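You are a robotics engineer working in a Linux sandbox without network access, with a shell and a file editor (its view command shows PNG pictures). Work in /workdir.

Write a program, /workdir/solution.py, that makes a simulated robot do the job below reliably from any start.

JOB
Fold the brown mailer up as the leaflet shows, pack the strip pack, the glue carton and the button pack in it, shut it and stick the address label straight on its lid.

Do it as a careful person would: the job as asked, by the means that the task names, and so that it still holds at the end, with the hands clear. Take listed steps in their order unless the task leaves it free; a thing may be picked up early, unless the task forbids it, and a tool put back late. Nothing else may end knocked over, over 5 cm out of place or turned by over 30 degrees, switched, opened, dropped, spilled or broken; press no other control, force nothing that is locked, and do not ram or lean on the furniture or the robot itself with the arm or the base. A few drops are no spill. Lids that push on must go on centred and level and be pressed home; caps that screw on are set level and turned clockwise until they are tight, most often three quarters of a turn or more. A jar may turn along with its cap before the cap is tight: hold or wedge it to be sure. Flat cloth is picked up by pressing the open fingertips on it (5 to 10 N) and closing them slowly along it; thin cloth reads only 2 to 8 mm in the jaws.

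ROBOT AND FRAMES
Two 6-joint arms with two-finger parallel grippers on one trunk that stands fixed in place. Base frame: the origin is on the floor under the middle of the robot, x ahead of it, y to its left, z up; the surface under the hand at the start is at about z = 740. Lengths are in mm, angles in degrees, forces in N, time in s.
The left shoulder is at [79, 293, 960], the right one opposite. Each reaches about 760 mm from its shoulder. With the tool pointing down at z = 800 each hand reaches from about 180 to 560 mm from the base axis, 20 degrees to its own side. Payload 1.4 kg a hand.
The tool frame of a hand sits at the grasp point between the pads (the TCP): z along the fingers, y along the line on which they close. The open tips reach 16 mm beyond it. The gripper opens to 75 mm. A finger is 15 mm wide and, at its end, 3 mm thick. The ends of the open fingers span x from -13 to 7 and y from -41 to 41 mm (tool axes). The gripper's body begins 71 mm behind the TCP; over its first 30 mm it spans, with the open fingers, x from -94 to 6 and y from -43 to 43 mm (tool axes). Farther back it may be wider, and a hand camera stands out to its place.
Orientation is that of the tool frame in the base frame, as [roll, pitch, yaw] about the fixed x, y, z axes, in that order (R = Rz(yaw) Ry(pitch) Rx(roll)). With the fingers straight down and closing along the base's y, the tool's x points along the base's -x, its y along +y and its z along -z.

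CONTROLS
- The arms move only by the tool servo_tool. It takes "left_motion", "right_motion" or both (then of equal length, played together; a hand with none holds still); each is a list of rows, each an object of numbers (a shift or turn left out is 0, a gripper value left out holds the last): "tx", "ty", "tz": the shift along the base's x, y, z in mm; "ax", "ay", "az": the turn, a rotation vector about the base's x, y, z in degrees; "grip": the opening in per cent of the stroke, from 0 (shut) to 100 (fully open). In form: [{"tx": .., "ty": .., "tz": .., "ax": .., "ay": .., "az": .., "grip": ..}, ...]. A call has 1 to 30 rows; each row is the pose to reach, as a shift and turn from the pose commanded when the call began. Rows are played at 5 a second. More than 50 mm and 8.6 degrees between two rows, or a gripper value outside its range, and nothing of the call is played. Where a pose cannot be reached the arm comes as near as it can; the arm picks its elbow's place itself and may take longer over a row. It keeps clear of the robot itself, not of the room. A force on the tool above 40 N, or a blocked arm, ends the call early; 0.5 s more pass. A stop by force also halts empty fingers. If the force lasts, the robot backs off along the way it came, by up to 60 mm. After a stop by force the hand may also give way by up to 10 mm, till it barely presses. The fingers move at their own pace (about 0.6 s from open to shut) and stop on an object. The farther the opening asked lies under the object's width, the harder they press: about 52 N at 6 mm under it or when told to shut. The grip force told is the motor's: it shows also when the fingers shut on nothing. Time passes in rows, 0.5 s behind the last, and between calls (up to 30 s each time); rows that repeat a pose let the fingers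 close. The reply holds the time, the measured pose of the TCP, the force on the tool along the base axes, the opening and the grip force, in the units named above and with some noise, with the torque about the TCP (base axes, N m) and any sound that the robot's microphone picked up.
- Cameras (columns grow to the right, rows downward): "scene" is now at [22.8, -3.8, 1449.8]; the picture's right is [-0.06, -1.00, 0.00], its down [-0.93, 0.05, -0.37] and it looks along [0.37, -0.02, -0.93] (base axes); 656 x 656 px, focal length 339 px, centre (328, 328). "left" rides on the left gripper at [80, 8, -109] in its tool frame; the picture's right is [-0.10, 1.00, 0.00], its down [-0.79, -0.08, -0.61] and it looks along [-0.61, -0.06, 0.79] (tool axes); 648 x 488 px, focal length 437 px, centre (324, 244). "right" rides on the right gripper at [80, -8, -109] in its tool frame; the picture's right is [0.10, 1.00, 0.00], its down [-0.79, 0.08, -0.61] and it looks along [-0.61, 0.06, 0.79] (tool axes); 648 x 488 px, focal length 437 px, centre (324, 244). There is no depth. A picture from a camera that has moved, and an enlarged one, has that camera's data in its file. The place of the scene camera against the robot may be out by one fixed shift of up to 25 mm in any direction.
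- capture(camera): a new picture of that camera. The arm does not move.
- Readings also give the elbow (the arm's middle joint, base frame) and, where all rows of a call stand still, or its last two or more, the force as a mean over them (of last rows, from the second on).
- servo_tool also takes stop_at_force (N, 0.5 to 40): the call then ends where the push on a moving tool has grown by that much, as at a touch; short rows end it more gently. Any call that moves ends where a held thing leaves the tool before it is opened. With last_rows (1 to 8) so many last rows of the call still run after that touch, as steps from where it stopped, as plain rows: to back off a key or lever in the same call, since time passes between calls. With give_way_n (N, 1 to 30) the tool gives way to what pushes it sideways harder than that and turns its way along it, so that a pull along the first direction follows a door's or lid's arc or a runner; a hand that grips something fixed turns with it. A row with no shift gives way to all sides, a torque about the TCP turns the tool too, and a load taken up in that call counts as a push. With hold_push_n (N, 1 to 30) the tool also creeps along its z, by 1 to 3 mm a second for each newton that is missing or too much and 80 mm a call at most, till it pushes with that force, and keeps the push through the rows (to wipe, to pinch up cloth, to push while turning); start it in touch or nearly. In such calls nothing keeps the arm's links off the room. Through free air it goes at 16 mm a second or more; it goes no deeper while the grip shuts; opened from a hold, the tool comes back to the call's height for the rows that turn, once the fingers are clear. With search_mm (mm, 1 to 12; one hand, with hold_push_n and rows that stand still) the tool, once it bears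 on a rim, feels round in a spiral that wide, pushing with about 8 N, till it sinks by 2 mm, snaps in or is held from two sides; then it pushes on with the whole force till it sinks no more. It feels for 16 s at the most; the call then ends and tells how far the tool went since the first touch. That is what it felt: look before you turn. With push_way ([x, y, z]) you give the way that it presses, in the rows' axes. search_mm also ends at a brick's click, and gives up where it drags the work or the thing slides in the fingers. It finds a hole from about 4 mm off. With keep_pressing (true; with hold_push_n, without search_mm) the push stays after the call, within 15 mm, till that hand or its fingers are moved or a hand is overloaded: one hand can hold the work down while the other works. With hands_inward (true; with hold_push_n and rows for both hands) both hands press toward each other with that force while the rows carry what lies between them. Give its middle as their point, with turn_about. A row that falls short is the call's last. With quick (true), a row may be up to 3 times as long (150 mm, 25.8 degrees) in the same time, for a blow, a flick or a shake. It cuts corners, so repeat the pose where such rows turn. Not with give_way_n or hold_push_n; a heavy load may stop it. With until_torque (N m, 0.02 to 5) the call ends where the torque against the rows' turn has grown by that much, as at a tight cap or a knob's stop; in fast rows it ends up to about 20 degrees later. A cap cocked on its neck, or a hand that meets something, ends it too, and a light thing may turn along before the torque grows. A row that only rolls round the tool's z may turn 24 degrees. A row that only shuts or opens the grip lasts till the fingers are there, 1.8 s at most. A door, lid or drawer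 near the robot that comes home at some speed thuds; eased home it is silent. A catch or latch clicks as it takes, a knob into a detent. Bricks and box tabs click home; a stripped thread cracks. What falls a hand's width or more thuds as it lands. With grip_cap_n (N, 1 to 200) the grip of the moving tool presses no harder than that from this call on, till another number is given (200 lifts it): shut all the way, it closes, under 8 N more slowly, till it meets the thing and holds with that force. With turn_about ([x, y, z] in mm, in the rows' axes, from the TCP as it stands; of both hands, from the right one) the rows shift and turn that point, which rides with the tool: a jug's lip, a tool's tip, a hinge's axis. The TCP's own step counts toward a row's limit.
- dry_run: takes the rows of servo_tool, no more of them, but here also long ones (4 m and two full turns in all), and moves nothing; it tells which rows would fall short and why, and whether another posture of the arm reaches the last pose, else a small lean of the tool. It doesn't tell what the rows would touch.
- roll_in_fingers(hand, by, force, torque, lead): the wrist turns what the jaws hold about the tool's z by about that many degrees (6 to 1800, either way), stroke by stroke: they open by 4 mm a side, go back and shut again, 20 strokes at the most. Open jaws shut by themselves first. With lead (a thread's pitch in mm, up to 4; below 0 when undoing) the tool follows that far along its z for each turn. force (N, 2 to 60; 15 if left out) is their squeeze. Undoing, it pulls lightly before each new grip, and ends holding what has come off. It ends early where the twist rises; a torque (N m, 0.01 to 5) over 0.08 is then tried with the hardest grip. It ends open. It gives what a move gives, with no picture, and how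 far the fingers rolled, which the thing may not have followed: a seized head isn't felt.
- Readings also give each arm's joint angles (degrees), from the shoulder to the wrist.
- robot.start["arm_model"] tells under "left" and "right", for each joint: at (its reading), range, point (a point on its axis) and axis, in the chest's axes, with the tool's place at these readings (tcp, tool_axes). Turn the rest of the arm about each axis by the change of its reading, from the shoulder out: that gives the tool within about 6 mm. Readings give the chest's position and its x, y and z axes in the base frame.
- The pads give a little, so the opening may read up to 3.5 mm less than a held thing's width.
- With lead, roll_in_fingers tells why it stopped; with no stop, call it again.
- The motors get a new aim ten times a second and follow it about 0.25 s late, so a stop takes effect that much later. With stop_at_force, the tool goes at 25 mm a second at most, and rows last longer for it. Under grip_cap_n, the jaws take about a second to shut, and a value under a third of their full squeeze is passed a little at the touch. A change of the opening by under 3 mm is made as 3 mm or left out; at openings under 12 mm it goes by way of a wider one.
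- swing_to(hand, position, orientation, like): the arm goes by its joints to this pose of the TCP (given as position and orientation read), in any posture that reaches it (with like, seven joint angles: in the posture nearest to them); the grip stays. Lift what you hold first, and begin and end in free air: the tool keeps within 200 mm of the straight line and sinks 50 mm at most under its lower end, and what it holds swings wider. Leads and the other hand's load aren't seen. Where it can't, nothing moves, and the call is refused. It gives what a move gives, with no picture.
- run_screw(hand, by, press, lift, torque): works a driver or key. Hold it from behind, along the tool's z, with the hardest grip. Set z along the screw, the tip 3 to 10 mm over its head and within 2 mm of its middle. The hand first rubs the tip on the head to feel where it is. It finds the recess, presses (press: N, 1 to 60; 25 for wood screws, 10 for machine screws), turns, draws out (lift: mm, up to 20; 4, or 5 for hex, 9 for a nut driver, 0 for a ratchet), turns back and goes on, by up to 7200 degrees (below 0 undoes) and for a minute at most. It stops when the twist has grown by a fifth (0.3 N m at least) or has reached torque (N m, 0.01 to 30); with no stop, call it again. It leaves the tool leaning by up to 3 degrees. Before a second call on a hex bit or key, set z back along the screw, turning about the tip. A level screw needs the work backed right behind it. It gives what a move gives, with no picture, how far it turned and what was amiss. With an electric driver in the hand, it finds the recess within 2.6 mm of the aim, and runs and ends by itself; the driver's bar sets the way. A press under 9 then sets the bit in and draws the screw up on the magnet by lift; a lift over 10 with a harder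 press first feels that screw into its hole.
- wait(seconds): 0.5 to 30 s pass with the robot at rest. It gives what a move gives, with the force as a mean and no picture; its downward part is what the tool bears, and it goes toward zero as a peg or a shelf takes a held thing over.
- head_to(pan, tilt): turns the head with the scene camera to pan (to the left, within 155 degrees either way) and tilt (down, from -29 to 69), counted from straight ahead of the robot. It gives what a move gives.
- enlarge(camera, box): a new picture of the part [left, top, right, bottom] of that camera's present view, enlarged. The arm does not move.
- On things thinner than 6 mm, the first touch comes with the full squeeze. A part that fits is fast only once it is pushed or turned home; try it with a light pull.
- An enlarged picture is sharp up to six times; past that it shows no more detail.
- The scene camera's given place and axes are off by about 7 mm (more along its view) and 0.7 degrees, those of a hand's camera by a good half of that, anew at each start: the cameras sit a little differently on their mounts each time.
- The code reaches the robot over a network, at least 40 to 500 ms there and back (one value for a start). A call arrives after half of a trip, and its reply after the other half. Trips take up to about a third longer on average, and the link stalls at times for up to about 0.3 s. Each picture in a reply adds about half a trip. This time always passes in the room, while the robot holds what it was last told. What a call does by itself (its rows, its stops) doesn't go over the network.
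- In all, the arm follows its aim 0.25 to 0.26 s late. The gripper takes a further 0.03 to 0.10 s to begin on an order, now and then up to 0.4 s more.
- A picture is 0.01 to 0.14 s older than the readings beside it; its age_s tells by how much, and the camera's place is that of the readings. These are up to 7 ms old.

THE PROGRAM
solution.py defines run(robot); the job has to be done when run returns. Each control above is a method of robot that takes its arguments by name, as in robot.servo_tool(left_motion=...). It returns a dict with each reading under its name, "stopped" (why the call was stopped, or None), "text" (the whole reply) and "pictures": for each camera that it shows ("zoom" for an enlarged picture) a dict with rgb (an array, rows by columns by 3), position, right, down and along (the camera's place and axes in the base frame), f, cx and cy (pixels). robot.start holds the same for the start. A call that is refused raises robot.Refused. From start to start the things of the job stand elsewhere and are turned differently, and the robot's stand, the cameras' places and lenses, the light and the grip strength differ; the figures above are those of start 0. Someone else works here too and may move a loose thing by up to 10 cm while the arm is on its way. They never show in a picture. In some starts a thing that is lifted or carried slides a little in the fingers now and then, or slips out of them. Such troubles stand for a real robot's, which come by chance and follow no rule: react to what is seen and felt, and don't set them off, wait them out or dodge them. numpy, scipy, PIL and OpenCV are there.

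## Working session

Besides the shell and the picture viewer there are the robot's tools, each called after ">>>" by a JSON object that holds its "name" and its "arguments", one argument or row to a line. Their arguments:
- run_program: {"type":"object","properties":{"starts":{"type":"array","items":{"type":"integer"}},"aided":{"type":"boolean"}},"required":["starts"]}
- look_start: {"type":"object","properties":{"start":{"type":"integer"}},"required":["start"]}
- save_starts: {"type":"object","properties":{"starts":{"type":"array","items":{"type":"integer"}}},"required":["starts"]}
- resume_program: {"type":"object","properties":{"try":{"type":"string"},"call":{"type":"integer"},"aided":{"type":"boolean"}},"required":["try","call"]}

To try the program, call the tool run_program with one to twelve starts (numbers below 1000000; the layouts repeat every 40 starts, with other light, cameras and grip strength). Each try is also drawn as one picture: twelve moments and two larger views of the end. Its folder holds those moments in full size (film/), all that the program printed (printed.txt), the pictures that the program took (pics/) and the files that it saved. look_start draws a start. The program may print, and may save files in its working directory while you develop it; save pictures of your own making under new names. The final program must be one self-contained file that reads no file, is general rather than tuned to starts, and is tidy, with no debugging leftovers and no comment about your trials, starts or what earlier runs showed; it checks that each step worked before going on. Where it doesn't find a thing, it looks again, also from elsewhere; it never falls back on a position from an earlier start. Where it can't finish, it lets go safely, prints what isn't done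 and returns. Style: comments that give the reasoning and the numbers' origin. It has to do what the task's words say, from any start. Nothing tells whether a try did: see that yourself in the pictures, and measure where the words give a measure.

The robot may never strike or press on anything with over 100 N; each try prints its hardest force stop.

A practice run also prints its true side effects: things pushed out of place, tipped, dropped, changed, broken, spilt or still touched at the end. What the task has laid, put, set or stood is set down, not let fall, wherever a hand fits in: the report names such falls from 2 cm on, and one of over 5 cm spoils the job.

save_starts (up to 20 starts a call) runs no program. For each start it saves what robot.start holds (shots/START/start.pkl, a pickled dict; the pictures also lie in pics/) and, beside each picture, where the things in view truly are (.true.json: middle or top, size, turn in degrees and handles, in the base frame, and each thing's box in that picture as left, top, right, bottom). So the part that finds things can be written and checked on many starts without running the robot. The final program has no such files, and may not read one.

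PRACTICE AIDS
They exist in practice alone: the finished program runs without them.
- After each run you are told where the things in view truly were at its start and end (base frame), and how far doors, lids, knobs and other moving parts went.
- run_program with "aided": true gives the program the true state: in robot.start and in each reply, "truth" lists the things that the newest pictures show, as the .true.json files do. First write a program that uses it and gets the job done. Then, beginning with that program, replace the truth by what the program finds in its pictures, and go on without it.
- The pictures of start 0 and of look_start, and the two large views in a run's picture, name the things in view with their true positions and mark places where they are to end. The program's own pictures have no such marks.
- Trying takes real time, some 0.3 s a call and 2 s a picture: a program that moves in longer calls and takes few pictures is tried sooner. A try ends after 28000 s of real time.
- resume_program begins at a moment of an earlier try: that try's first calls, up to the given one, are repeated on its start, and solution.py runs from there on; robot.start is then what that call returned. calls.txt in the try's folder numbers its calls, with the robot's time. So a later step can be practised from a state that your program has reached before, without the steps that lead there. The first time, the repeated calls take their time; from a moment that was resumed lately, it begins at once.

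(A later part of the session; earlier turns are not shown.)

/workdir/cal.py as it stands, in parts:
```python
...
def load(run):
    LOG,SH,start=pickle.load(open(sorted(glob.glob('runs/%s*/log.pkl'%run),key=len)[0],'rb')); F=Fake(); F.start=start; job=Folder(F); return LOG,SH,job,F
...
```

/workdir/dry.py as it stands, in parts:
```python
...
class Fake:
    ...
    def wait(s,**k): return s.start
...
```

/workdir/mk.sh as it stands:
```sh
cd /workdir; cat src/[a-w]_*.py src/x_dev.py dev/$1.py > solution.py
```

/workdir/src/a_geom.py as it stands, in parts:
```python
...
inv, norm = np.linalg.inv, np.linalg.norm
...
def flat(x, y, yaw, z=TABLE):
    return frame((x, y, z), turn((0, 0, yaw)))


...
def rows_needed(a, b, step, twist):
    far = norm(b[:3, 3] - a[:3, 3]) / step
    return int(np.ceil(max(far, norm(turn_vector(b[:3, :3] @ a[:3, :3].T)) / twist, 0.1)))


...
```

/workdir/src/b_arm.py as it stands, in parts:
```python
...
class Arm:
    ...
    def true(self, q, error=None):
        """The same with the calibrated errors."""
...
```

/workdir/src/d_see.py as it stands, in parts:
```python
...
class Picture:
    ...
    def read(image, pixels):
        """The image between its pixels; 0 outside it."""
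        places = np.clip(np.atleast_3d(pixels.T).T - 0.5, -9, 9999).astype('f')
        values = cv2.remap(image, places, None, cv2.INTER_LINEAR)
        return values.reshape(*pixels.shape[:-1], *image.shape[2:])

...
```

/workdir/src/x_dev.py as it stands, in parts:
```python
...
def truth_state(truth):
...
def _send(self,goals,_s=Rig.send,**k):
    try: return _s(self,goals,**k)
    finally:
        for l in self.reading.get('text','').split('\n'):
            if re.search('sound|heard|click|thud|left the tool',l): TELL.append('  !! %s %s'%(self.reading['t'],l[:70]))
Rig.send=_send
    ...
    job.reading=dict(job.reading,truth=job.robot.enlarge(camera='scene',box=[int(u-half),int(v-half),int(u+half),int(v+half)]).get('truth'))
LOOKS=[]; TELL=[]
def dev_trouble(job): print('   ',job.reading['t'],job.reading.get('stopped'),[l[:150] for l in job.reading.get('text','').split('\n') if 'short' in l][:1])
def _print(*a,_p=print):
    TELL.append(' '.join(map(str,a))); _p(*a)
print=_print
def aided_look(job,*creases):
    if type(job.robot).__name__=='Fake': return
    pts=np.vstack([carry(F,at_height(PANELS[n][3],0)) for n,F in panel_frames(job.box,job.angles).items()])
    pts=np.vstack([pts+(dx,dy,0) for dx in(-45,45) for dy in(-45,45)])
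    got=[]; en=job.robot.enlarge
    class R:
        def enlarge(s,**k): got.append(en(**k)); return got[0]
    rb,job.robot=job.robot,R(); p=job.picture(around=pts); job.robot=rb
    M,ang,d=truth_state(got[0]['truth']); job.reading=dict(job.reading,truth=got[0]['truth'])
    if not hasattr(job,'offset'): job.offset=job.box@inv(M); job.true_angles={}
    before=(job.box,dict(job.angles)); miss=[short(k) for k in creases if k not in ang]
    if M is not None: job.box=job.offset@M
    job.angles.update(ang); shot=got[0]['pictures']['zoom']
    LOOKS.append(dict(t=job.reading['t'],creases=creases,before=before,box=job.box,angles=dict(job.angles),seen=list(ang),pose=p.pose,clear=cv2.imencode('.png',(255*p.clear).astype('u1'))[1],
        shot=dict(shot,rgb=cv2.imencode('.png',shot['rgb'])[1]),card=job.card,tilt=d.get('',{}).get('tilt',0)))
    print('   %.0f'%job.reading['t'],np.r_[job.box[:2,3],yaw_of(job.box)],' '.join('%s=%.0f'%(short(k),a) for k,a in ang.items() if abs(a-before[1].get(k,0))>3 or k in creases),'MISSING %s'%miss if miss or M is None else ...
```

>>> {"name": "run_program", "arguments": {
  "starts": [36,1,10],
  "aided": true
}}

```text
start 36: the program ran to its end; ended at 179 s after 71 calls; force stops 0; side effects: none; picture: runs/069_start36/film.png
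truly, at the start (base frame, mm): brown mailer middle [365.0, -1.0, 741.0], turned -83.0 degrees; strip pack middle [617.0, 342.0, 757.0], turned -90.0 degrees; brown mailer inside top [369.0, 0.0, 743.0], turned -83.0 degrees; glue carton middle [542.0, 343.0, 757.0], turned -90.0 degrees; button pack middle [467.0, 343.0, 757.0], turned -90.0 degrees; address label middle [374.0, -343.0, 815.0], turned -82.0 degrees; brown mailer right front ear middle [280.0, -147.0, 741.0], turned to -0.0 degrees (shut 90.0, open 0.0); brown mailer right outer wall middle [382.0, -145.0, 741.0], turned to 0.0 degrees (shut 90.0, open 0.0); brown mailer front wall middle [263.0, -13.0, 741.0], turned to 0.0 degrees (shut 90.0, open 0.0); brown mailer right wall top middle [387.0, -184.0, 741.0], turned to 0.0 degrees (shut 90.0, open 0.0); brown mailer right inner wall middle [391.0, -223.0, 741.0], turned to 0.0 degrees (shut 90.0, open 0.0); brown mailer right back ear middle [482.0, -123.0, 741.0], turned to 0.0 degrees (shut 90.0, open 0.0); brown mailer back wall middle [467.0, 11.0, 741.0], turned to -0.0 degrees (shut 90.0, open 0.0); brown mailer left front ear middle [248.0, 121.0, 741.0], turned to -0.0 degrees (shut 90.0, open 0.0); label feeder middle [406.0, -338.0, 777.0], turned -82.0 degrees; brown mailer left outer wall middle [348.0, 143.0, 741.0], turned to 0.0 degrees (shut 90.0, open 0.0)
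truly, at the end (base frame, mm): brown mailer middle [365.0, -1.0, 741.0], turned -83.0 degrees; strip pack middle [617.0, 342.0, 757.0], turned -90.0 degrees; brown mailer inside top [369.0, 0.0, 743.0], turned -83.0 degrees; glue carton middle [542.0, 343.0, 757.0], turned -90.0 degrees; button pack middle [467.0, 343.0, 757.0], turned -90.0 degrees; address label middle [374.0, -343.0, 815.0], turned -82.0 degrees; label feeder middle [406.0, -338.0, 777.0], turned -82.0 degrees; brown mailer right inner wall middle [391.0, -223.0, 741.0], turned to 0.0 degrees (shut 90.0, open 0.0); brown mailer left inner wall middle [338.0, 222.0, 741.0], turned to 0.0 degrees (shut 90.0, open 0.0); order picking board middle [542.0, 343.0, 744.0], turned -90.0 degrees
truly, parts that move: brown mailer right front ear turns from 90 (shut) to 0 (open) degrees: -0 at the start, -0 to -0 on the way, -0 at the end; brown mailer right outer wall turns from 90 (shut) to 0 (open) degrees: 0 at the start, 0 to 0 on the way, 0 at the end; brown mailer front wall turns from 90 (shut) to 0 (open) degrees: 0 at the start, 0 to 0 on the way, 0 at the end; brown mailer right wall top turns from 90 (shut) to 0 (open) degrees: 0 at the start, 0 to 0 on the way, 0 at the end; brown mailer right inner wall turns from 90 (shut) to 0 (open) degrees: 0 at the start, 0 to 0 on the way, 0 at the end; brown mailer right back ear turns from 90 (shut) to 0 (open) degrees: 0 at the start, 0 to 0 on the way, 0 at the end; brown mailer back wall turns from 90 (shut) to 0 (open) degrees: -0 at the start, -0 to -0 on the way, -0 at the end; brown mailer left front ear turns from 90 (shut) to 0 (open) degrees: -0 at the start, -0 to -0 on the way, -0 at the end
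FAILED LinAlgError('0-dimensional array given. Array must be at least two-dimensional') [1588, 1578, 663, 261]
cpu 45

start 1: the program ran to its end; ended at 169 s after 71 calls; force stops 0; side effects: none; picture: runs/069_start1/film.png
truly, at the start (base frame, mm): brown mailer middle [455.0, -73.0, 741.0], turned -171.0 degrees; strip pack middle [546.0, 252.0, 757.0], turned 127.0 degrees; brown mailer inside top [455.0, -77.0, 743.0], turned -171.0 degrees; glue carton middle [606.0, 297.0, 757.0], turned 127.0 degrees; button pack middle [666.0, 342.0, 757.0], turned 127.0 degrees; address label middle [410.0, -497.0, 815.0], turned -107.0 degrees; label feeder middle [441.0, -507.0, 777.0], turned -107.0 degrees; brown mailer right lid wing middle [364.0, -296.0, 741.0], turned to 0.0 degrees (shut 90.0, open 0.0); brown mailer tuck flap middle [502.0, -372.0, 741.0], turned to 0.0 degrees (shut 90.0, open 0.0); brown mailer right back ear middle [337.0, -195.0, 741.0], turned to 0.0 degrees (shut 90.0, open 0.0); brown mailer lid middle [487.0, -275.0, 741.0], turned to 0.0 degrees (shut 90.0, open 0.0); brown mailer back wall middle [471.0, -175.0, 741.0], turned to -0.0 degrees (shut 90.0, open 0.0); order picking board middle [606.0, 297.0, 744.0], turned 127.0 degrees; brown mailer right inner wall middle [233.0, -109.0, 741.0], turned to 0.0 degrees (shut 90.0, open 0.0); brown mailer right wall top middle [272.0, -102.0, 741.0], turned to 0.0 degrees (shut 90.0, open 0.0); brown mailer right outer wall middle [312.0, -96.0, 741.0], turned to 0.0 degrees (shut 90.0, open 0.0)
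truly, at the end (base frame, mm): brown mailer middle [455.0, -73.0, 741.0], turned -171.0 degrees; strip pack middle [546.0, 252.0, 757.0], turned 127.0 degrees; brown mailer inside top [455.0, -77.0, 743.0], turned -171.0 degrees; glue carton middle [606.0, 297.0, 757.0], turned 127.0 degrees; button pack middle [666.0, 342.0, 757.0], turned 127.0 degrees; address label middle [410.0, -497.0, 815.0], turned -107.0 degrees; label feeder middle [441.0, -507.0, 777.0], turned -107.0 degrees; brown mailer right lid wing middle [364.0, -296.0, 741.0], turned to 0.0 degrees (shut 90.0, open 0.0); brown mailer tuck flap middle [502.0, -372.0, 741.0], turned to 0.0 degrees (shut 90.0, open 0.0); brown mailer lid middle [487.0, -275.0, 741.0], turned to 0.0 degrees (shut 90.0, open 0.0); brown mailer right back ear middle [337.0, -195.0, 741.0], turned to 0.0 degrees (shut 90.0, open 0.0)
truly, parts that move: brown mailer right lid wing turns from 90 (shut) to 0 (open) degrees: 0 at the start, 0 to 0 on the way, 0 at the end; brown mailer tuck flap turns from 90 (shut) to 0 (open) degrees: 0 at the start, 0 to 0 on the way, 0 at the end; brown mailer right back ear turns from 90 (shut) to 0 (open) degrees: 0 at the start, 0 to 0 on the way, 0 at the end; brown mailer lid turns from 90 (shut) to 0 (open) degrees: 0 at the start, 0 to 0 on the way, 0 at the end; brown mailer back wall turns from 90 (shut) to 0 (open) degrees: -0 at the start, -0 to -0 on the way, -0 at the end; brown mailer right inner wall turns from 90 (shut) to 0 (open) degrees: 0 at the start, 0 to 0 on the way, 0 at the end; brown mailer right wall top turns from 90 (shut) to 0 (open) degrees: 0 at the start, 0 to 0 on the way, 0 at the end; brown mailer right outer wall turns from 90 (shut) to 0 (open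) degrees: 0 at the start, 0 to 0 on the way, 0 at the end
FAILED LinAlgError('0-dimensional array given. Array must be at least two-dimensional') [1588, 1578, 663, 261]
cpu 44

start 10: the program ran to its end; ended at 152 s after 70 calls; force stops 0; side effects: none; picture: runs/069_start10/film.png
truly, at the start (base frame, mm): brown mailer middle [304.0, -31.0, 741.0], turned -120.0 degrees; strip pack middle [358.0, 313.0, 757.0], turned 119.0 degrees; brown mailer inside top [308.0, -33.0, 743.0], turned -120.0 degrees; glue carton middle [424.0, 349.0, 757.0], turned 119.0 degrees; button pack middle [490.0, 385.0, 757.0], turned 119.0 degrees; address label middle [395.0, -405.0, 815.0], turned -77.0 degrees; brown mailer back wall middle [394.0, -83.0, 741.0], turned to -0.0 degrees (shut 90.0, open 0.0); brown mailer right back ear middle [324.0, -199.0, 741.0], turned to 0.0 degrees (shut 90.0, open 0.0); brown mailer right outer wall middle [231.0, -156.0, 741.0], turned to 0.0 degrees (shut 90.0, open 0.0); brown mailer front wall middle [216.0, 21.0, 741.0], turned to 0.0 degrees (shut 90.0, open 0.0); brown mailer right wall top middle [211.0, -191.0, 741.0], turned to 0.0 degrees (shut 90.0, open 0.0); brown mailer lid middle [481.0, -134.0, 741.0], turned to 0.0 degrees (shut 90.0, open 0.0); brown mailer left back ear middle [460.0, 34.0, 741.0], turned to 0.0 degrees (shut 90.0, open 0.0); brown mailer left outer wall middle [377.0, 94.0, 741.0], turned to 0.0 degrees (shut 90.0, open 0.0); brown mailer right lid wing middle [419.0, -242.0, 741.0], turned to 0.0 degrees (shut 90.0, open 0.0); brown mailer right inner wall middle [192.0, -225.0, 741.0], turned to 0.0 degrees (shut 90.0, open 0.0)
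truly, at the end (base frame, mm): brown mailer middle [304.0, -31.0, 741.0], turned -120.0 degrees; strip pack middle [358.0, 313.0, 757.0], turned 119.0 degrees; brown mailer inside top [308.0, -33.0, 743.0], turned -120.0 degrees; glue carton middle [424.0, 349.0, 757.0], turned 119.0 degrees; button pack middle [490.0, 385.0, 757.0], turned 119.0 degrees; address label middle [395.0, -405.0, 815.0], turned -77.0 degrees; label feeder middle [427.0, -397.0, 777.0], turned -77.0 degrees; order picking board middle [424.0, 349.0, 744.0], turned 119.0 degrees; brown mailer right inner wall middle [192.0, -225.0, 741.0], turned to 0.0 degrees (shut 90.0, open 0.0); brown mailer right lid wing middle [419.0, -242.0, 741.0], turned to 0.0 degrees (shut 90.0, open 0.0); brown mailer right back ear middle [324.0, -199.0, 741.0], turned to 0.0 degrees (shut 90.0, open 0.0); brown mailer right wall top middle [211.0, -191.0, 741.0], turned to 0.0 degrees (shut 90.0, open 0.0)
truly, parts that move: brown mailer back wall turns from 90 (shut) to 0 (open) degrees: -0 at the start, -0 to -0 on the way, -0 at the end; brown mailer right back ear turns from 90 (shut) to 0 (open) degrees: 0 at the start, 0 to 0 on the way, 0 at the end; brown mailer right outer wall turns from 90 (shut) to 0 (open) degrees: 0 at the start, 0 to 0 on the way, 0 at the end; brown mailer front wall turns from 90 (shut) to 0 (open) degrees: 0 at the start, 0 to 0 on the way, 0 at the end; brown mailer right wall top turns from 90 (shut) to 0 (open) degrees: 0 at the start, 0 to 0 on the way, 0 at the end; brown mailer lid turns from 90 (shut) to 0 (open) degrees: 0 at the start, 0 to 0 on the way, 0 at the end; brown mailer left back ear turns from 90 (shut) to 0 (open) degrees: 0 at the start, 0 to 0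 on the way, 0 at the end; brown mailer left outer wall turns from 90 (shut) to 0 (open) degrees: 0 at the start, 0 to 0 on the way, 0 at the end
FAILED LinAlgError('0-dimensional array given. Array must be at least two-dimensional') [1588, 1578, 663, 261]
cpu 49
```

```bash
cd /workdir && sed -n '261p;663p;1578p;1588p' solution.py; tail -3 runs/069_start36/calls.txt
```

```text
            miss = np.hstack([goals[busy, :3, 3] - poses[:, :3, 3], 3 * twist])

    if not hasattr(job,'offset'): job.offset=job.box@inv(M); job.true_angles={}
    job=Job(robot); job.start(); job.look(); job.fold(); job.close()
69 165.5 s servo_tool
70 174.8 s capture
71 178.6 s enlarge
```

```bash
cd /workdir && cat > dev/f2.py <<'E'
def trial(robot):
    n=lambda r:[t['name'].replace('brown mailer','') for t in r.get('truth') or []]
    print(n(robot.start))
    r=robot.capture(camera='scene'); print(n(r))
    r=robot.enlarge(camera='scene',box=[200,200,450,450]); print(n(r), list(r))
    r=robot.wait(seconds=0.5); print(n(r))
    print([t for t in r['truth'] if 'wall' in t['name']][0])
E
sh mk.sh f2; ls runs/069_start36/pics | tail -4
```

```text
090_scene.json
090_scene.png
091_zoom.json
091_zoom.png
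```

>>> {"name": "resume_program", "arguments": {
  "try": "069_start36",
  "call": 69,
  "aided": true
}}

```text
start 36: the program ran to its end; ended at 168 s after 3 calls; force stops 0; side effects: none; picture: runs/070_start36/film.png
truly, at the start (base frame, mm): brown mailer middle [365.0, -1.0, 741.0], turned -83.0 degrees; strip pack middle [617.0, 342.0, 757.0], turned -90.0 degrees; brown mailer inside top [369.0, 0.0, 743.0], turned -83.0 degrees; glue carton middle [542.0, 343.0, 757.0], turned -90.0 degrees; button pack middle [467.0, 343.0, 757.0], turned -90.0 degrees; address label middle [374.0, -343.0, 815.0], turned -82.0 degrees; brown mailer right front ear middle [280.0, -147.0, 741.0], turned to -0.0 degrees (shut 90.0, open 0.0); brown mailer right outer wall middle [382.0, -145.0, 741.0], turned to 0.0 degrees (shut 90.0, open 0.0); brown mailer front wall middle [263.0, -13.0, 741.0], turned to 0.0 degrees (shut 90.0, open 0.0); brown mailer right wall top middle [387.0, -184.0, 741.0], turned to 0.0 degrees (shut 90.0, open 0.0); brown mailer right inner wall middle [391.0, -223.0, 741.0], turned to 0.0 degrees (shut 90.0, open 0.0); brown mailer right back ear middle [482.0, -123.0, 741.0], turned to 0.0 degrees (shut 90.0, open 0.0); brown mailer back wall middle [467.0, 11.0, 741.0], turned to -0.0 degrees (shut 90.0, open 0.0); brown mailer left front ear middle [248.0, 121.0, 741.0], turned to -0.0 degrees (shut 90.0, open 0.0); label feeder middle [406.0, -338.0, 777.0], turned -82.0 degrees; brown mailer left outer wall middle [348.0, 143.0, 741.0], turned to 0.0 degrees (shut 90.0, open 0.0)
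truly, at the end (base frame, mm): brown mailer middle [365.0, -1.0, 741.0], turned -83.0 degrees; strip pack middle [617.0, 342.0, 757.0], turned -90.0 degrees; brown mailer inside top [369.0, 0.0, 743.0], turned -83.0 degrees; glue carton middle [542.0, 343.0, 757.0], turned -90.0 degrees; button pack middle [467.0, 343.0, 757.0], turned -90.0 degrees; address label middle [374.0, -343.0, 815.0], turned -82.0 degrees; label feeder middle [406.0, -338.0, 777.0], turned -82.0 degrees; brown mailer right inner wall middle [391.0, -223.0, 741.0], turned to 0.0 degrees (shut 90.0, open 0.0); brown mailer left inner wall middle [338.0, 222.0, 741.0], turned to 0.0 degrees (shut 90.0, open 0.0); order picking board middle [542.0, 343.0, 744.0], turned -90.0 degrees
truly, parts that move: brown mailer right front ear turns from 90 (shut) to 0 (open) degrees: -0 at the start, -0 to -0 on the way, -0 at the end; brown mailer right outer wall turns from 90 (shut) to 0 (open) degrees: 0 at the start, 0 to 0 on the way, 0 at the end; brown mailer front wall turns from 90 (shut) to 0 (open) degrees: 0 at the start, 0 to 0 on the way, 0 at the end; brown mailer right wall top turns from 90 (shut) to 0 (open) degrees: 0 at the start, 0 to 0 on the way, 0 at the end; brown mailer right inner wall turns from 90 (shut) to 0 (open) degrees: 0 at the start, 0 to 0 on the way, 0 at the end; brown mailer right back ear turns from 90 (shut) to 0 (open) degrees: 0 at the start, 0 to 0 on the way, 0 at the end; brown mailer back wall turns from 90 (shut) to 0 (open) degrees: -0 at the start, -0 to -0 on the way, -0 at the end; brown mailer left front ear turns from 90 (shut) to 0 (open) degrees: -0 at the start, -0 to -0 on the way, -0 at the end
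['', 'strip pack', ' inside', 'glue carton', 'button pack', 'address label', 'label feeder', ' right inner wall', ' left inner wall', 'order picking board']
['', 'strip pack', ' inside', 'glue carton', 'button pack', 'address label', 'label feeder', ' right inner wall', ' left inner wall', 'order picking board']
['', 'strip pack', ' inside', 'glue carton', 'button pack', 'address label', 'label feeder', ' right inner wall', ' left inner wall', 'order picking board'] ['stopped', 'text', '2.62 times; it has an f, cx and cy of its own', 'truth', 'pictures']
['', 'strip pack', ' inside', 'glue carton', 'button pack', 'address label', 'label feeder', ' right inner wall', ' left inner wall', 'order picking board']
{'name': 'brown mailer right inner wall', 'centre': [391.0, -223.0, 741.0], 'handles': [[395.0, -251.0, 741.0]], 'moves': 'turns', 'axis': [-0.99, -0.12, 0.0], 'pivot': [387.0, -188.0, 741.0], 'now': 0.0, 'shut_open': [90.0, 0.0]}
cpu 1
```

```bash
cd /workdir && python3 - <<'E'
p='src/x_dev.py'; s=open(p).read()
s=s.replace("""        for l in self.reading.get('text','').split('\\n'):""","""        note_truth(self)
        for l in self.reading.get('text','').split('\\n'):""")
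s=s.replace("LOOKS=[]; TELL=[]","""LOOKS=[]; TELL=[]
def note_truth(job):
    M,ang,d=truth_state(job.reading.get('truth')); T=job.__dict__.setdefault('true',dict(M=None,angles={},when={}))
    T['angles'].update(ang); T['when'].update({k:job.reading['t'] for k in ang})
    if M is None and '' in d:
        N=flat(*d['']['centre'][:2],d['']['yaw']+90)
        if T['M'] is None or rows_needed(T['M'],N,2.5,1.2)>1: M=N
    if M is not None: T['M']=M; T['tilt']=d.get('',{}).get('tilt',0)""")
s=s.replace("""    M,ang,d=truth_state(got[0]['truth']); job.reading=dict(job.reading,truth=got[0]['truth'])
""","""    job.reading=dict(job.reading,truth=got[0]['truth']); note_truth(job); M,ang=job.true['M'],job.true['angles']
""").replace("job.offset=job.box@inv(M); job.true_angles={}","job.offset=job.box@inv(M)").replace("seen=list(ang)","when=dict(job.true['when'])").replace("tilt=d.get('',{}).get('tilt',0)))","tilt=job.true['tilt']))")
open(p,'w').write(s)
E
sh mk.sh f1; python3 -c "
import pickle;print([t for t in __import__('json').load(open('shots/36/pics/'+[f for f in __import__('os').listdir('shots/36/pics') if 'scene.true' in f][0])) ][:1])" 2>&1 | cut -c1-400
```

```text
['time_s']
```

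>>> {"name": "run_program", "arguments": {
  "starts": [36,1,10],
  "aided": true
}}

```text
start 36: the program ran to its end; ended at 589 s after 206 calls; force stops 2, the hardest at 43 N; side effects: none; picture: runs/071_start36/film.png
truly, at the start (base frame, mm): brown mailer middle [365.0, -1.0, 741.0], turned -83.0 degrees; strip pack middle [617.0, 342.0, 757.0], turned -90.0 degrees; brown mailer inside top [369.0, 0.0, 743.0], turned -83.0 degrees; glue carton middle [542.0, 343.0, 757.0], turned -90.0 degrees; button pack middle [467.0, 343.0, 757.0], turned -90.0 degrees; address label middle [374.0, -343.0, 815.0], turned -82.0 degrees; brown mailer right front ear middle [280.0, -147.0, 741.0], turned to -0.0 degrees (shut 90.0, open 0.0); brown mailer right outer wall middle [382.0, -145.0, 741.0], turned to 0.0 degrees (shut 90.0, open 0.0); brown mailer front wall middle [263.0, -13.0, 741.0], turned to 0.0 degrees (shut 90.0, open 0.0); brown mailer right wall top middle [387.0, -184.0, 741.0], turned to 0.0 degrees (shut 90.0, open 0.0); brown mailer right inner wall middle [391.0, -223.0, 741.0], turned to 0.0 degrees (shut 90.0, open 0.0); brown mailer right back ear middle [482.0, -123.0, 741.0], turned to 0.0 degrees (shut 90.0, open 0.0); brown mailer back wall middle [467.0, 11.0, 741.0], turned to -0.0 degrees (shut 90.0, open 0.0); brown mailer left front ear middle [248.0, 121.0, 741.0], turned to -0.0 degrees (shut 90.0, open 0.0); label feeder middle [406.0, -338.0, 777.0], turned -82.0 degrees; brown mailer left outer wall middle [348.0, 143.0, 741.0], turned to 0.0 degrees (shut 90.0, open 0.0)
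truly, at the end (base frame, mm): brown mailer middle [421.0, 11.0, 741.0], turned -69.0 degrees; strip pack middle [617.0, 342.0, 757.0], turned -90.0 degrees; brown mailer inside top [425.0, 12.0, 743.0], turned -69.0 degrees; glue carton middle [542.0, 343.0, 757.0], turned -90.0 degrees; button pack middle [467.0, 343.0, 757.0], turned -90.0 degrees; address label middle [374.0, -343.0, 815.0], turned -82.0 degrees; label feeder middle [406.0, -338.0, 777.0], turned -82.0 degrees; brown mailer left inner wall middle [342.0, 221.0, 742.0], turned to -0.0 degrees (shut 90.0, open 0.0); brown mailer left lid wing middle [467.0, 161.0, 877.0], turned to 0.0 degrees (shut 90.0, open 0.0); brown mailer left wall top middle [356.0, 184.0, 742.0], turned to 0.7 degrees (shut 90.0, open 0.0); order picking board middle [542.0, 343.0, 744.0], turned -90.0 degrees; brown mailer right front ear middle [375.0, -151.0, 751.0], turned to 0.1 degrees (shut 90.0, open 0.0); brown mailer left back ear middle [450.0, 165.0, 774.0], turned to -14.1 degrees (shut 90.0, open 0.0); brown mailer right inner wall middle [500.0, -199.0, 742.0], turned to -0.0 degrees (shut 90.0, open 0.0); brown mailer left outer wall middle [370.0, 147.0, 741.0], turned to -0.0 degrees (shut 90.0, open 0.0); brown mailer right wall top middle [486.0, -162.0, 742.0], turned to 0.5 degrees (shut 90.0, open 0.0)
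truly, parts that move: brown mailer right front ear turns from 90 (shut) to 0 (open) degrees: -0 at the start, -0 to 0.1 on the way, 0.1 at the end; brown mailer right outer wall turns from 90 (shut) to 0 (open) degrees: 0 at the start, 0 to 4.2 on the way, 0 at the end; brown mailer front wall turns from 90 (shut) to 0 (open) degrees: 0 at the start, 0 to 44.6 on the way, 14.9 at the end; brown mailer right wall top turns from 90 (shut) to 0 (open) degrees: 0 at the start, 0 to 0.6 on the way, 0.5 at the end; brown mailer right inner wall turns from 90 (shut) to 0 (open) degrees: 0 at the start, -0.1 to 0 on the way, -0 at the end; brown mailer right back ear turns from 90 (shut) to 0 (open) degrees: 0 at the start, -14.1 to 0.1 on the way, -14.1 at the end; brown mailer back wall turns from 90 (shut) to 0 (open) degrees: -0 at the start, -0 to 149.8 on the way, 77.8 at the end; brown mailer left front ear turns from 90 (shut) to 0 (open) degrees: -0 at the start, -0 to 0.6 on the way, 0.5 at the end
   159 [365.6  -6.4   6.4]  
== 159.0 Folding back (1, 8, 60) (24,)
   223 [368.6  -4.3   4.8] back=6 
== 223.4 Folding back (1, 8, 60) (27,)
   270 [372.9  -2.7   4. ] back=16 
   spots [ -30.   150.     2.8  -30.  -150.     2.8] 34
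   311 [344.2  34.9   2.4]  
   leg [342.9  42.3   4. ] [344.2  34.9   2.4]
== 311.4 Folding front (-1, (10, -28), 0) (-10, 23)
   355 [345.9  36.5   2.2] front=14 
== 355.4 Folding back (-1, (10, -28), 0, 4) (9,)
   448 [325.   37.5   9.7] Rbe=-14 back=86 Lbe=-14 
   spots [ -30.   150.     2.8  -30.  -150.     2.8] 26
   492 [410.8   8.7  14.6] back=80 
   leg [405.    7.5  13.7] [410.8   8.7  14.6]
== 491.9 Folding front (-1,) (-32, 14)
Folding front: an arm was stopped on its way
    516.9 stopped in row 3 (right hand): the arm was blocked (hand on something outside); the commanded pose is now the measured one []
   534 [421.5   6.3  20.4] front=19 
== 533.9 Folding front (-1,) (13,)
Folding front: an arm was stopped on its way
    552.6 stopped in row 3 (left hand): the force on the tool passed its limit at 40 N (the readings are from after the stop); the commanded pose is now the measured one []
   569 [421.7   5.7  20.1] front=15 
== 568.9 Folding front (-1,) (13,)
Folding front: an arm was stopped on its way
    580.1 stopped in row 4 (left hand): the force on the tool passed its limit at 43 N (the readings are from after the stop); the commanded pose is now the measured one []
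   588 [421.7   4.7  20.1] front=15 
FAILED Failed('Folding front did not work') [1596, 1475, 1463, 1460, 396]
cpu 116

start 1: the program ran to its end; ended at 848 s after 296 calls; force stops 2, the hardest at 47 N; side effects: none; picture: runs/071_start1/film.png
truly, at the start (base frame, mm): brown mailer middle [455.0, -73.0, 741.0], turned -171.0 degrees; strip pack middle [546.0, 252.0, 757.0], turned 127.0 degrees; brown mailer inside top [455.0, -77.0, 743.0], turned -171.0 degrees; glue carton middle [606.0, 297.0, 757.0], turned 127.0 degrees; button pack middle [666.0, 342.0, 757.0], turned 127.0 degrees; address label middle [410.0, -497.0, 815.0], turned -107.0 degrees; label feeder middle [441.0, -507.0, 777.0], turned -107.0 degrees; brown mailer right lid wing middle [364.0, -296.0, 741.0], turned to 0.0 degrees (shut 90.0, open 0.0); brown mailer tuck flap middle [502.0, -372.0, 741.0], turned to 0.0 degrees (shut 90.0, open 0.0); brown mailer right back ear middle [337.0, -195.0, 741.0], turned to 0.0 degrees (shut 90.0, open 0.0); brown mailer lid middle [487.0, -275.0, 741.0], turned to 0.0 degrees (shut 90.0, open 0.0); brown mailer back wall middle [471.0, -175.0, 741.0], turned to -0.0 degrees (shut 90.0, open 0.0); order picking board middle [606.0, 297.0, 744.0], turned 127.0 degrees; brown mailer right inner wall middle [233.0, -109.0, 741.0], turned to 0.0 degrees (shut 90.0, open 0.0); brown mailer right wall top middle [272.0, -102.0, 741.0], turned to 0.0 degrees (shut 90.0, open 0.0); brown mailer right outer wall middle [312.0, -96.0, 741.0], turned to 0.0 degrees (shut 90.0, open 0.0)
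truly, at the end (base frame, mm): brown mailer middle [401.0, -43.0, 741.0], turned -91.0 degrees; strip pack middle [546.0, 252.0, 757.0], turned 127.0 degrees; brown mailer inside top [405.0, -43.0, 743.0], turned -91.0 degrees; glue carton middle [606.0, 297.0, 757.0], turned 127.0 degrees; button pack middle [666.0, 342.0, 757.0], turned 127.0 degrees; address label middle [410.0, -497.0, 815.0], turned -107.0 degrees; label feeder middle [441.0, -507.0, 777.0], turned -107.0 degrees; brown mailer right inner wall middle [398.0, -267.0, 742.0], turned to -0.1 degrees (shut 90.0, open 0.0); brown mailer right wall top middle [399.0, -228.0, 742.0], turned to 0.3 degrees (shut 90.0, open 0.0); brown mailer right front ear middle [298.0, -177.0, 750.0], turned to 0.1 degrees (shut 90.0, open 0.0); brown mailer right lid wing middle [492.0, -169.0, 878.0], turned to 0.8 degrees (shut 90.0, open 0.0); brown mailer right outer wall middle [399.0, -188.0, 742.0], turned to 0.1 degrees (shut 90.0, open 0.0); brown mailer left inner wall middle [403.0, 181.0, 742.0], turned to -0.0 degrees (shut 90.0, open 0.0); brown mailer right back ear middle [481.0, -178.0, 774.0], turned to -17.4 degrees (shut 90.0, open 0.0); brown mailer left wall top middle [403.0, 142.0, 742.0], turned to 0.3 degrees (shut 90.0, open 0.0); brown mailer left front ear middle [301.0, 93.0, 750.0], turned to 0.3 degrees (shut 90.0, open 0.0)
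truly, parts that move: brown mailer right lid wing turns from 90 (shut) to 0 (open) degrees: 0 at the start, 0 to 5.5 on the way, 0.8 at the end; brown mailer tuck flap turns from 90 (shut) to 0 (open) degrees: 0 at the start, 0 to 0.2 on the way, 0.2 at the end; brown mailer right back ear turns from 90 (shut) to 0 (open) degrees: 0 at the start, -35.8 to 0.3 on the way, -17.4 at the end; brown mailer lid turns from 90 (shut) to 0 (open) degrees: 0 at the start, -1.5 to 4.5 on the way, 0.1 at the end; brown mailer back wall turns from 90 (shut) to 0 (open) degrees: -0 at the start, -0.1 to 151.1 on the way, 78.7 at the end; brown mailer right inner wall turns from 90 (shut) to 0 (open) degrees: 0 at the start, -0.1 to 0 on the way, -0.1 at the end; brown mailer right wall top turns from 90 (shut) to 0 (open) degrees: 0 at the start, 0 to 0.8 on the way, 0.3 at the end; brown mailer right outer wall turns from 90 (shut) to 0 (open) degrees: 0 at the start, -0.1 to 2.7 on the way, 0.1 at the end
   156 [449.6 -72.9 -81. ]  
   spots [-100.    60.     2.8  205.   -60.     2.8] 34
   219 [428.3 -66.8 -54.4]  
   leg [419.6 -72.9 -53. ] [428.3 -66.8 -54.4]
   spots [ -30.   150.     2.8  105.  -150.     2.8] 34
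   249 [356.8 -63.8 -23.3]  
   leg [359.6 -72.9 -25. ] [356.8 -63.8 -23.3]
   spots [ -30.   150.     2.8    0.  -150.     2.8] 34
   279 [355.6 -28.6  -6.2]  
   leg [359.6 -27.9  -1. ] [355.6 -28.6  -6.2]
== 279.4 Folding back (1, 8, 60) (-140, 20)
   322 [357.3 -27.3  -7. ] back=1 
== 322.4 Folding back (1, 8, 60) (20,)
   368 [361.9 -27.3  -7.5] back=15 
== 368.3 Folding front (-1, (10, -28), 25) (40,)
   416 [358.6 -25.9  -7.3] front=14 
   spots [ -30.   150.     2.8  -30.  -150.     2.8] 34
   471 [ 378.2 -118.2   -9.7]  
   leg [ 368.6 -115.9  -11.3] [ 378.2 -118.2   -9.7]
== 471.4 Folding back (1, (10, -28), 20, 4) (-15, 18)
Folding back: the left arm cannot reach its work
    487.3 None []
   502 [ 344.3 -130.8   -7.6] back=13 
== 502.2 Folding back (1, (10, -28), 20, 4) (18,)
Folding back: an arm was stopped on its way
    531.9 stopped in row 8 (right hand): the force on the tool passed its limit at 47 N (the readings are from after the stop); the commanded pose is now the measured one []
   541 [ 337.8 -129.    -8.7] back=11 
== 540.9 Folding back (1, (10, -28), 20, 4) (13,)
   631 [ 316.  -147.   -15.5] Rbe=-18 back=87 Lbe=-4 
   spots [-30.  220.    2.8 -30.  -60.    2.8] 33
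   670 [365.7 -70.  -14.3] back=82 Lbe=-18 
   leg [366.  -57.  -11.5] [365.7 -70.  -14.3]
   spots [ -30.   150.     2.8  -30.  -150.     2.8] 35
   700 [383.6 -37.2  -7.2]  
   leg [386.  -27.   -3.5] [383.6 -37.2  -7.2]
== 699.9 Folding front (-1,) (-24, 4)
Folding front: an arm was stopped on its way
    727.3 stopped in row 3 (left hand): the force on the tool passed its limit at 40 N (the readings are from after the stop); the commanded pose is now the measured one []
   744 [392.6 -41.7  -0.9] front=15 
== 743.8 Folding front (-1,) (3,)
   769 [393.4 -42.5  -1. ] front=15 
   796 [393.7 -42.7  -0.9] front=15 
== 796.1 Folding front (-1,) (3,)
   820 [395.1 -42.9  -0.7] front=13 
   848 [395.6 -43.2  -0.9] front=13 
FAILED Failed('Folding front did not work') [1596, 1475, 1463, 1460, 396]
cpu 207

start 10: the program ran to its end; ended at 1258 s after 549 calls; force stops 1, the hardest at 44 N; side effects: none; picture: runs/071_start10/film.png
truly, at the start (base frame, mm): brown mailer middle [304.0, -31.0, 741.0], turned -120.0 degrees; strip pack middle [358.0, 313.0, 757.0], turned 119.0 degrees; brown mailer inside top [308.0, -33.0, 743.0], turned -120.0 degrees; glue carton middle [424.0, 349.0, 757.0], turned 119.0 degrees; button pack middle [490.0, 385.0, 757.0], turned 119.0 degrees; address label middle [395.0, -405.0, 815.0], turned -77.0 degrees; brown mailer back wall middle [394.0, -83.0, 741.0], turned to -0.0 degrees (shut 90.0, open 0.0); brown mailer right back ear middle [324.0, -199.0, 741.0], turned to 0.0 degrees (shut 90.0, open 0.0); brown mailer right outer wall middle [231.0, -156.0, 741.0], turned to 0.0 degrees (shut 90.0, open 0.0); brown mailer front wall middle [216.0, 21.0, 741.0], turned to 0.0 degrees (shut 90.0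, open 0.0); brown mailer right wall top middle [211.0, -191.0, 741.0], turned to 0.0 degrees (shut 90.0, open 0.0); brown mailer lid middle [481.0, -134.0, 741.0], turned to 0.0 degrees (shut 90.0, open 0.0); brown mailer left back ear middle [460.0, 34.0, 741.0], turned to 0.0 degrees (shut 90.0, open 0.0); brown mailer left outer wall middle [377.0, 94.0, 741.0], turned to 0.0 degrees (shut 90.0, open 0.0); brown mailer right lid wing middle [419.0, -242.0, 741.0], turned to 0.0 degrees (shut 90.0, open 0.0); brown mailer right inner wall middle [192.0, -225.0, 741.0], turned to 0.0 degrees (shut 90.0, open 0.0)
truly, at the end (base frame, mm): brown mailer middle [467.0, -42.0, 741.0], turned -99.0 degrees; strip pack middle [359.0, 314.0, 757.0], turned 119.0 degrees; brown mailer inside top [471.0, -43.0, 743.0], turned -99.0 degrees; glue carton middle [487.0, 340.0, 757.0], turned 115.0 degrees; button pack middle [501.0, 396.0, 757.0], turned 119.0 degrees; address label middle [395.0, -405.0, 815.0], turned -77.0 degrees; label feeder middle [427.0, -397.0, 777.0], turned -77.0 degrees; order picking board middle [424.0, 351.0, 744.0], turned 119.0 degrees; brown mailer right inner wall middle [434.0, -264.0, 742.0], turned to -0.0 degrees (shut 90.0, open 0.0); brown mailer right wall top middle [440.0, -225.0, 742.0], turned to -0.1 degrees (shut 90.0, open 0.0); brown mailer right front ear middle [408.0, -139.0, 782.0], turned to 90.5 degrees (shut 90.0, open 0.0); brown mailer right outer wall middle [446.0, -186.0, 742.0], turned to 0.1 degrees (shut 90.0, open 0.0); brown mailer right lid wing middle [543.0, -180.0, 877.0], turned to 1.1 degrees (shut 90.0, open 0.0); brown mailer left inner wall middle [493.0, 131.0, 825.0], turned to 49.6 degrees (shut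 90.0, open 0.0); brown mailer right back ear middle [495.0, -156.0, 782.0], turned to 83.6 degrees (shut 90.0, open 0.0); brown mailer left wall top middle [492.0, 125.0, 788.0], turned to -1.5 degrees (shut 90.0, open 0.0)
truly, parts that move: brown mailer back wall turns from 90 (shut) to 0 (open) degrees: -0 at the start, -0 to 149.2 on the way, 77.6 at the end; brown mailer right back ear turns from 90 (shut) to 0 (open) degrees: 0 at the start, -28.7 to 156.5 on the way, 83.6 at the end; brown mailer right outer wall turns from 90 (shut) to 0 (open) degrees: 0 at the start, -0.1 to 3.8 on the way, 0.1 at the end; brown mailer front wall turns from 90 (shut) to 0 (open) degrees: 0 at the start, 0 to 147.8 on the way, 78.2 at the end; brown mailer right wall top turns from 90 (shut) to 0 (open) degrees: 0 at the start, -0.3 to 0.9 on the way, -0.1 at the end; brown mailer lid turns from 90 (shut) to 0 (open) degrees: 0 at the start, -4 to 6.4 on the way, 0.1 at the end; brown mailer left back ear turns from 90 (shut) to 0 (open) degrees: 0 at the start, -12.4 to 154.3 on the way, 82.8 at the end; brown mailer left outer wall turns from 90 (shut) to 0 (open) degrees: 0 at the start, 0 to 90.4 on the way, 65.5 at the end
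.3 -51.5  -6.3]
   spots [ -30.   150.     2.8  -30.  -150.     2.8] 35
   570 [379.3 -51.5  -6.3]  
   leg [383.4 -51.3  -3.7] [379.3 -51.5  -6.3]
== 570.4 Folding front (-1,) (-2, 11)
   592 [384.  -54.3  -3.4] front=66 
   618 [386.3 -55.7  -2.6] front=80 Lfe=-11 Rfe=-11 
== 618.1 Folding ('back ear', 1) (1, 'back') (31,)
   658 [386.4 -55.2  -2.6] back=70 Lbe=83 
== 658.4 Folding ('front ear', 1) (1, 'front') (28,)
   699 [386.4 -55.2  -2.6] front=71 Lfe=85 
   spots [ -30.   220.     2.8  -30.  -150.     2.8] 34
   726 [504.3 -25.1  -1.6]  
   leg [486.4 -25.2  -2.6] [504.3 -25.1  -1.6]
== 725.8 Folding ('back ear', -1) (-1, 'back') (-10, 36)
Folding ('back ear', -1): the right arm cannot reach its work
    733.4 None []
   741 [348.9 132.  -56.6] Rbe=-12 front=63 Lfe=67 Rfe=-8 
   spots [-30.  220.    2.8   0.  -60.    2.8] 5
Folding ('back ear', -1): the right arm has no free way
    755.8 None []
While backing away: an arm was stopped on its way
   764 [373.2 108.1 -57.2] Rbe=-12 front=80 Lfe=70 Rfe=-11 
   spots [ -30.   220.     2.8    0.  -150.     2.8] 16
   801 [415.4  24.8 -31. ] front=76 Lfe=74 
   leg [423.2  18.1 -29.2] [415.4  24.8 -31. ]
   spots [   0.   220.     2.8  -30.  -150.     2.8] 22
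   828 [484.3 -13.2  -3.7]  
   leg [483.2 -11.9  -1.2] [484.3 -13.2  -3.7]
== 827.7 Folding ('back ear', -1) (-1, 'back') (-252, 32)
   866 [484.3 -13.2  -3.7] Rbe=84 
== 866.5 Folding ('front ear', -1) (-1, 'front') (59,)
   908 [485.3 -14.3  -4.2] front=69 Rfe=91 
== 907.6 Folding front (-1, 'front') (80,)
   940 [485.3 -14.2  -3.7] front=81 
   spots [ -30.   220.     2.8  -30.  -220.     2.8] 25
   971 [462.3 -28.3  -4.7]  
   leg [455.3 -29.2  -3.7] [462.3 -28.3  -4.7]
== 971.0 Folding back (-1, 'back') (0, 38)
   1004 [462.3 -28.3  -4.7] back=86 
== 1003.9 Rolling a side wall (1, 0) (17,)
   1033 [462.3 -28.3  -5.2] Linn=1 Ltop=1 
   1055 [463.1 -29.3  -5.6] Lout=40 Linn=43 Ltop=1 Lfe=85 
   1094 [463.3 -32.3  -4.2] Lout=64 Linn=48 Ltop=-2 
== 1093.6 Rolling a side wall (1, 30) (34,)
   1121 [470.3 -38.3  -8.5] back=86 Lout=46 Linn=56 Ltop=0 
   1139 [472.5 -40.3 -10.1] back=82 Lout=36 Linn=48 Ltop=-1 
   1178 [472.3 -39.5 -10. ] back=79 Lout=66 Linn=50 Ltop=-2 
== 1177.6 Rolling a side wall (1, -34) (33,)
   1204 [471.9 -38.9  -9.8] Lout=48 Linn=61 Ltop=1 
   1223 [472.2 -38.8  -9.7] Lout=35 Linn=50 Ltop=-1 
   1258 [470.4 -37.2  -8.5] Lout=66 Linn=50 Ltop=-2 
FAILED Failed('Rolling a side wall did not work') [1596, 1481, 1460, 396]
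cpu 173
```

```bash
cd /workdir; sed -n '1,22p' runs/071_start36/tell.txt | cut -c1-130; echo; grep -n "Folding front (-1,)" -A9 runs/071_start36/tell.txt | cut -c1-150 | head -40; echo; grep -n "279.4 Fold" -A14 runs/071_start1/tell.txt | cut -c1-130;  grep -n "743.8 Fold" -A14 runs/071_start1/tell.txt | cut -c1-130
```

```text
   159 [365.6  -6.4   6.4]  
== 159.0 Folding back (1, 8, 60) (24,)
187 hold [-9.9  1.4 -6.3] box[365.   -0.8   6.9   0. ]
197 push [1.8 2.  3.2]
207 up [ 52.2 -12.9 -10.7] box[368.    1.4   5.4   5. ] back=5
211 off 
   223 [368.6  -4.3   4.8] back=6 
== 223.4 Folding back (1, 8, 60) (27,)
235 hold [-10.1   3.3  -6.2]
244 push [1.7 1.2 3.2] box[367.8   1.4   5.6   2. ] back=2
254 up [ 4.4 -0.7 -3.1] box[391.2   4.8   4.5  47. ] front=6 back=47 Rout=2
258 off  box[372.4   3.    4.5  16. ] back=16 front=1
   270 [372.9  -2.7   4. ] back=16 
   spots [ -30.   150.     2.8  -30.  -150.     2.8] 34
   311 [344.2  34.9   2.4]  
   leg [342.9  42.3   4. ] [344.2  34.9   2.4]
== 311.4 Folding front (-1, (10, -28), 0) (-10, 23)
321 hold [-7.2  7.4 -2.1] box[343.4  40.4   2.9   0. ] Rout=0
329 under [-0.2  2.6  2. ]
334 tip [-1.6 -0.5 -0.1] box[324.   39.4   2.7  45. ] front=45 Rwin=6 lid=3 Lout=5 back=37 Rout=4
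338 down [-3.1 -1.6 -1.6] box[342.6  40.2   3.    9. ] Rwin=2 front=9 lid=0 back=18 Lout=2 Rout=2
341 free [-0.1 -1.6 -0.6] front=14 Rout=0

38:== 491.9 Folding front (-1,) (-32, 14)
39-501 hold [-9.1  8.7 -3.5] box[411.   14.1  14.9   0. ] back=80 lid=1
40-510 load 1.6 [-0.8 -0.6 -1. ]
41-512 load 2.2 [-6.6 -0.9 -3.3] front=26
42-514 load 3.4 [-12.6  -1.7  -7.2] front=32
43-515 load 4.7 [-15.9  -3.9  -6.7] box[413.2  13.8  15.9   0. ] front=40
44-Folding front: an arm was stopped on its way
45-    516.9 stopped in row 3 (right hand): the arm was blocked (hand on something outside); the commanded pose is now the measured one []
46-   534 [421.5   6.3  20.4] front=19 
47:== 533.9 Folding front (-1,) (13,)
48-544 hold [-12.1  15.3  -3.6] box[420.7  12.4  20.5   0. ] front=19
49-Folding front: an arm was stopped on its way
50-    552.6 stopped in row 3 (left hand): the force on the tool passed its limit at 40 N (the readings are from after the stop); the commanded pose i
51-   569 [421.7   5.7  20.1] front=15 
52:== 568.9 Folding front (-1,) (13,)
53-Folding front: an arm was stopped on its way
54-    580.1 stopped in row 4 (left hand): the force on the tool passed its limit at 43 N (the readings are from after the stop); the commanded pose i
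55-   588 [421.7   4.7  20.1] front=15 
56-FAILED Failed('Folding front did not work') [1596, 1475, 1463, 1460, 396]

11:== 279.4 Folding back (1, 8, 60) (-140, 20)
12-287 hold [-13.4  -3.5  -6. ] box[361.  -28.3  -6.4   0. ]
13-296 push [5.4 3.1 3.3]
14-306 up [ 55.  -10.8 -11.5] box[362.8 -27.4  -7.2   1. ]
15-310 off 
16-   322 [357.3 -27.3  -7. ] back=1 
17-== 322.4 Folding back (1, 8, 60) (20,)
18-333 hold [-11.2  -0.4  -4. ]
19-342 push [5.7 1.6 3.1]
20-352 up [ 5.9 -0.9 -4.1] box[385.  -29.2  -7.4  46. ] front=7 back=45 Rout=3
21-356 off  box[367.2 -27.2  -7.4  15. ] back=15 front=1 Lout=2
22-   368 [361.9 -27.3  -7.5] back=15 
23-== 368.3 Folding front (-1, (10, -28), 25) (40,)
24-381 hold [-8.7  5.6 -5.8] box[365.  -26.6  -7.4   0. ] Rout=1
25-390 under [-0.4 -0.9  2.6]
68:== 743.8 Folding front (-1,) (3,)
69-754 hold [-22.2   9.2  -7.7] box[398.8 -42.4  -1.1   0. ] front=15
70-763 load 1.7 [-0.9  4.1 -3.1] front=10
71-765 load 2.7 [-7.7  2.7 -5.8] front=19
72-766 load 2.2 [5.  5.2 0.6] front=15
73-768 load 1.4 [8.7 1.3 2. ]
74-769 load 1.2 [ 1.9 -0.7 -1. ]
75-   769 [393.4 -42.5  -1. ] front=15 
76-771 load 1.3 [-1.8 -4.1 -4.1]
77-773 load 1.5 [-4.  -6.1 -6.5]
78-774 load 1.0 [-4.9 -6.  -7.2]
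79-776 load 0.0 [-7.2 -4.9 -7.5]
80-778 load 0.0 [-9.1 -2.2 -7. ]
81-779 load 0.0 [-8.3 -1.5 -6.3]
82-783 back [-5.6 -2.2 -5.9]
```

```bash
cd /workdir && head -42 runs/071_start10/printed.txt | cut -c1-170; cat film.py | head -20; ls runs/071_start10/film
```

```text
   134 [307.6 -26.7 -30.1]  
   spots [-30.  220.    2.8 105.  -60.    2.8] 34
   196 [375.4 -59.3  -3.7]  
   leg [367.6 -56.7  -2.1] [375.4 -59.3  -3.7]
== 195.9 Folding back (1, 8, 60) (-13, 24)
   235 [379.4 -56.4  -5.2] back=0 
== 235.4 Folding back (1, 8, 60) (27,)
   279 [385.3 -55.5  -6.3] back=15 
== 279.3 Folding front (1, (10, -28), 0) (32,)
   324 [383.4 -47.2  -2.6] back=8 front=0 
== 323.6 Folding front (1, (10, -28), 0) (40,)
   366 [384.3 -48.8  -3.1] back=12 front=14 
== 366.0 Folding back (1, (10, -28), 20, 4) (11,)
   452 [363.4 -51.3 -11.7] back=85 Rbe=-12 
   spots [-30.  220.    2.8 -30.  -60.    2.8] 34
   487 [373.3 -51.8  -8.4] Lbe=-12 
   leg [383.4 -51.3  -3.7] [373.3 -51.8  -8.4]
   spots [ -30.   150.     2.8  -30.  -150.     2.8] 35
   514 [374.3 -51.8  -8.4]  
   leg [383.4 -51.3  -3.7] [374.3 -51.8  -8.4]
   spots [ -30.   150.     2.8  -30.  -150.     2.8] 35
   542 [378.3 -51.5  -6.3]  
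   leg [383.4 -51.3  -3.7] [378.3 -51.5  -6.3]
   spots [ -30.   150.     2.8  -30.  -150.     2.8] 35
   570 [379.3 -51.5  -6.3]  
   leg [383.4 -51.3  -3.7] [379.3 -51.5  -6.3]
== 570.4 Folding front (-1,) (-2, 11)
   592 [384.  -54.3  -3.4] front=66 
   618 [386.3 -55.7  -2.6] front=80 Lfe=-11 Rfe=-11 
== 618.1 Folding ('back ear', 1) (1, 'back') (31,)
   658 [386.4 -55.2  -2.6] back=70 Lbe=83 
== 658.4 Folding ('front ear', 1) (1, 'front') (28,)
   699 [386.4 -55.2  -2.6] front=71 Lfe=85 
   spots [ -30.   220.     2.8  -30.  -150.     2.8] 34
   726 [504.3 -25.1  -1.6]  
   leg [486.4 -25.2  -2.6] [504.3 -25.1  -1.6]
== 725.8 Folding ('back ear', -1) (-1, 'back') (-10, 36)
Folding ('back ear', -1): the right arm cannot reach its work
    733.4 None []
   741 [348.9 132.  -56.6] Rbe=-12 front=63 Lfe=67 Rfe=-8 
   spots [-30.  220.    2.8   0.  -60.    2.8] 5
Folding ('back ear', -1): the right arm has no free way
import sys,glob
from PIL import Image
run=sorted(glob.glob('runs/%s*'%sys.argv[1]))[-1]; fs=sorted(glob.glob(run+'/film/*')); idx=[int(a) for a in sys.argv[2:]] or range(len(fs))
ims=[Image.open(fs[i]).convert('RGB').crop((210,50,430,270)).resize((330,330),Image.LANCZOS) for i in idx]
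n=min(4,len(ims)); W=Image.new('RGB',(330*n,330*((len(ims)+n-1)//n)))
for k,i in enumerate(ims): W.paste(i,(k%n*330,k//n*330))
W.save('v/m.png'); print([fs[i].split('/')[-1] for i in idx])
00_0s.png
01_42s.png
02_79s.png
03_125s.png
04_207s.png
05_290s.png
06_393s.png
07_542s.png
08_753s.png
09_931s.png
10_1094s.png
11_1258s.png
```

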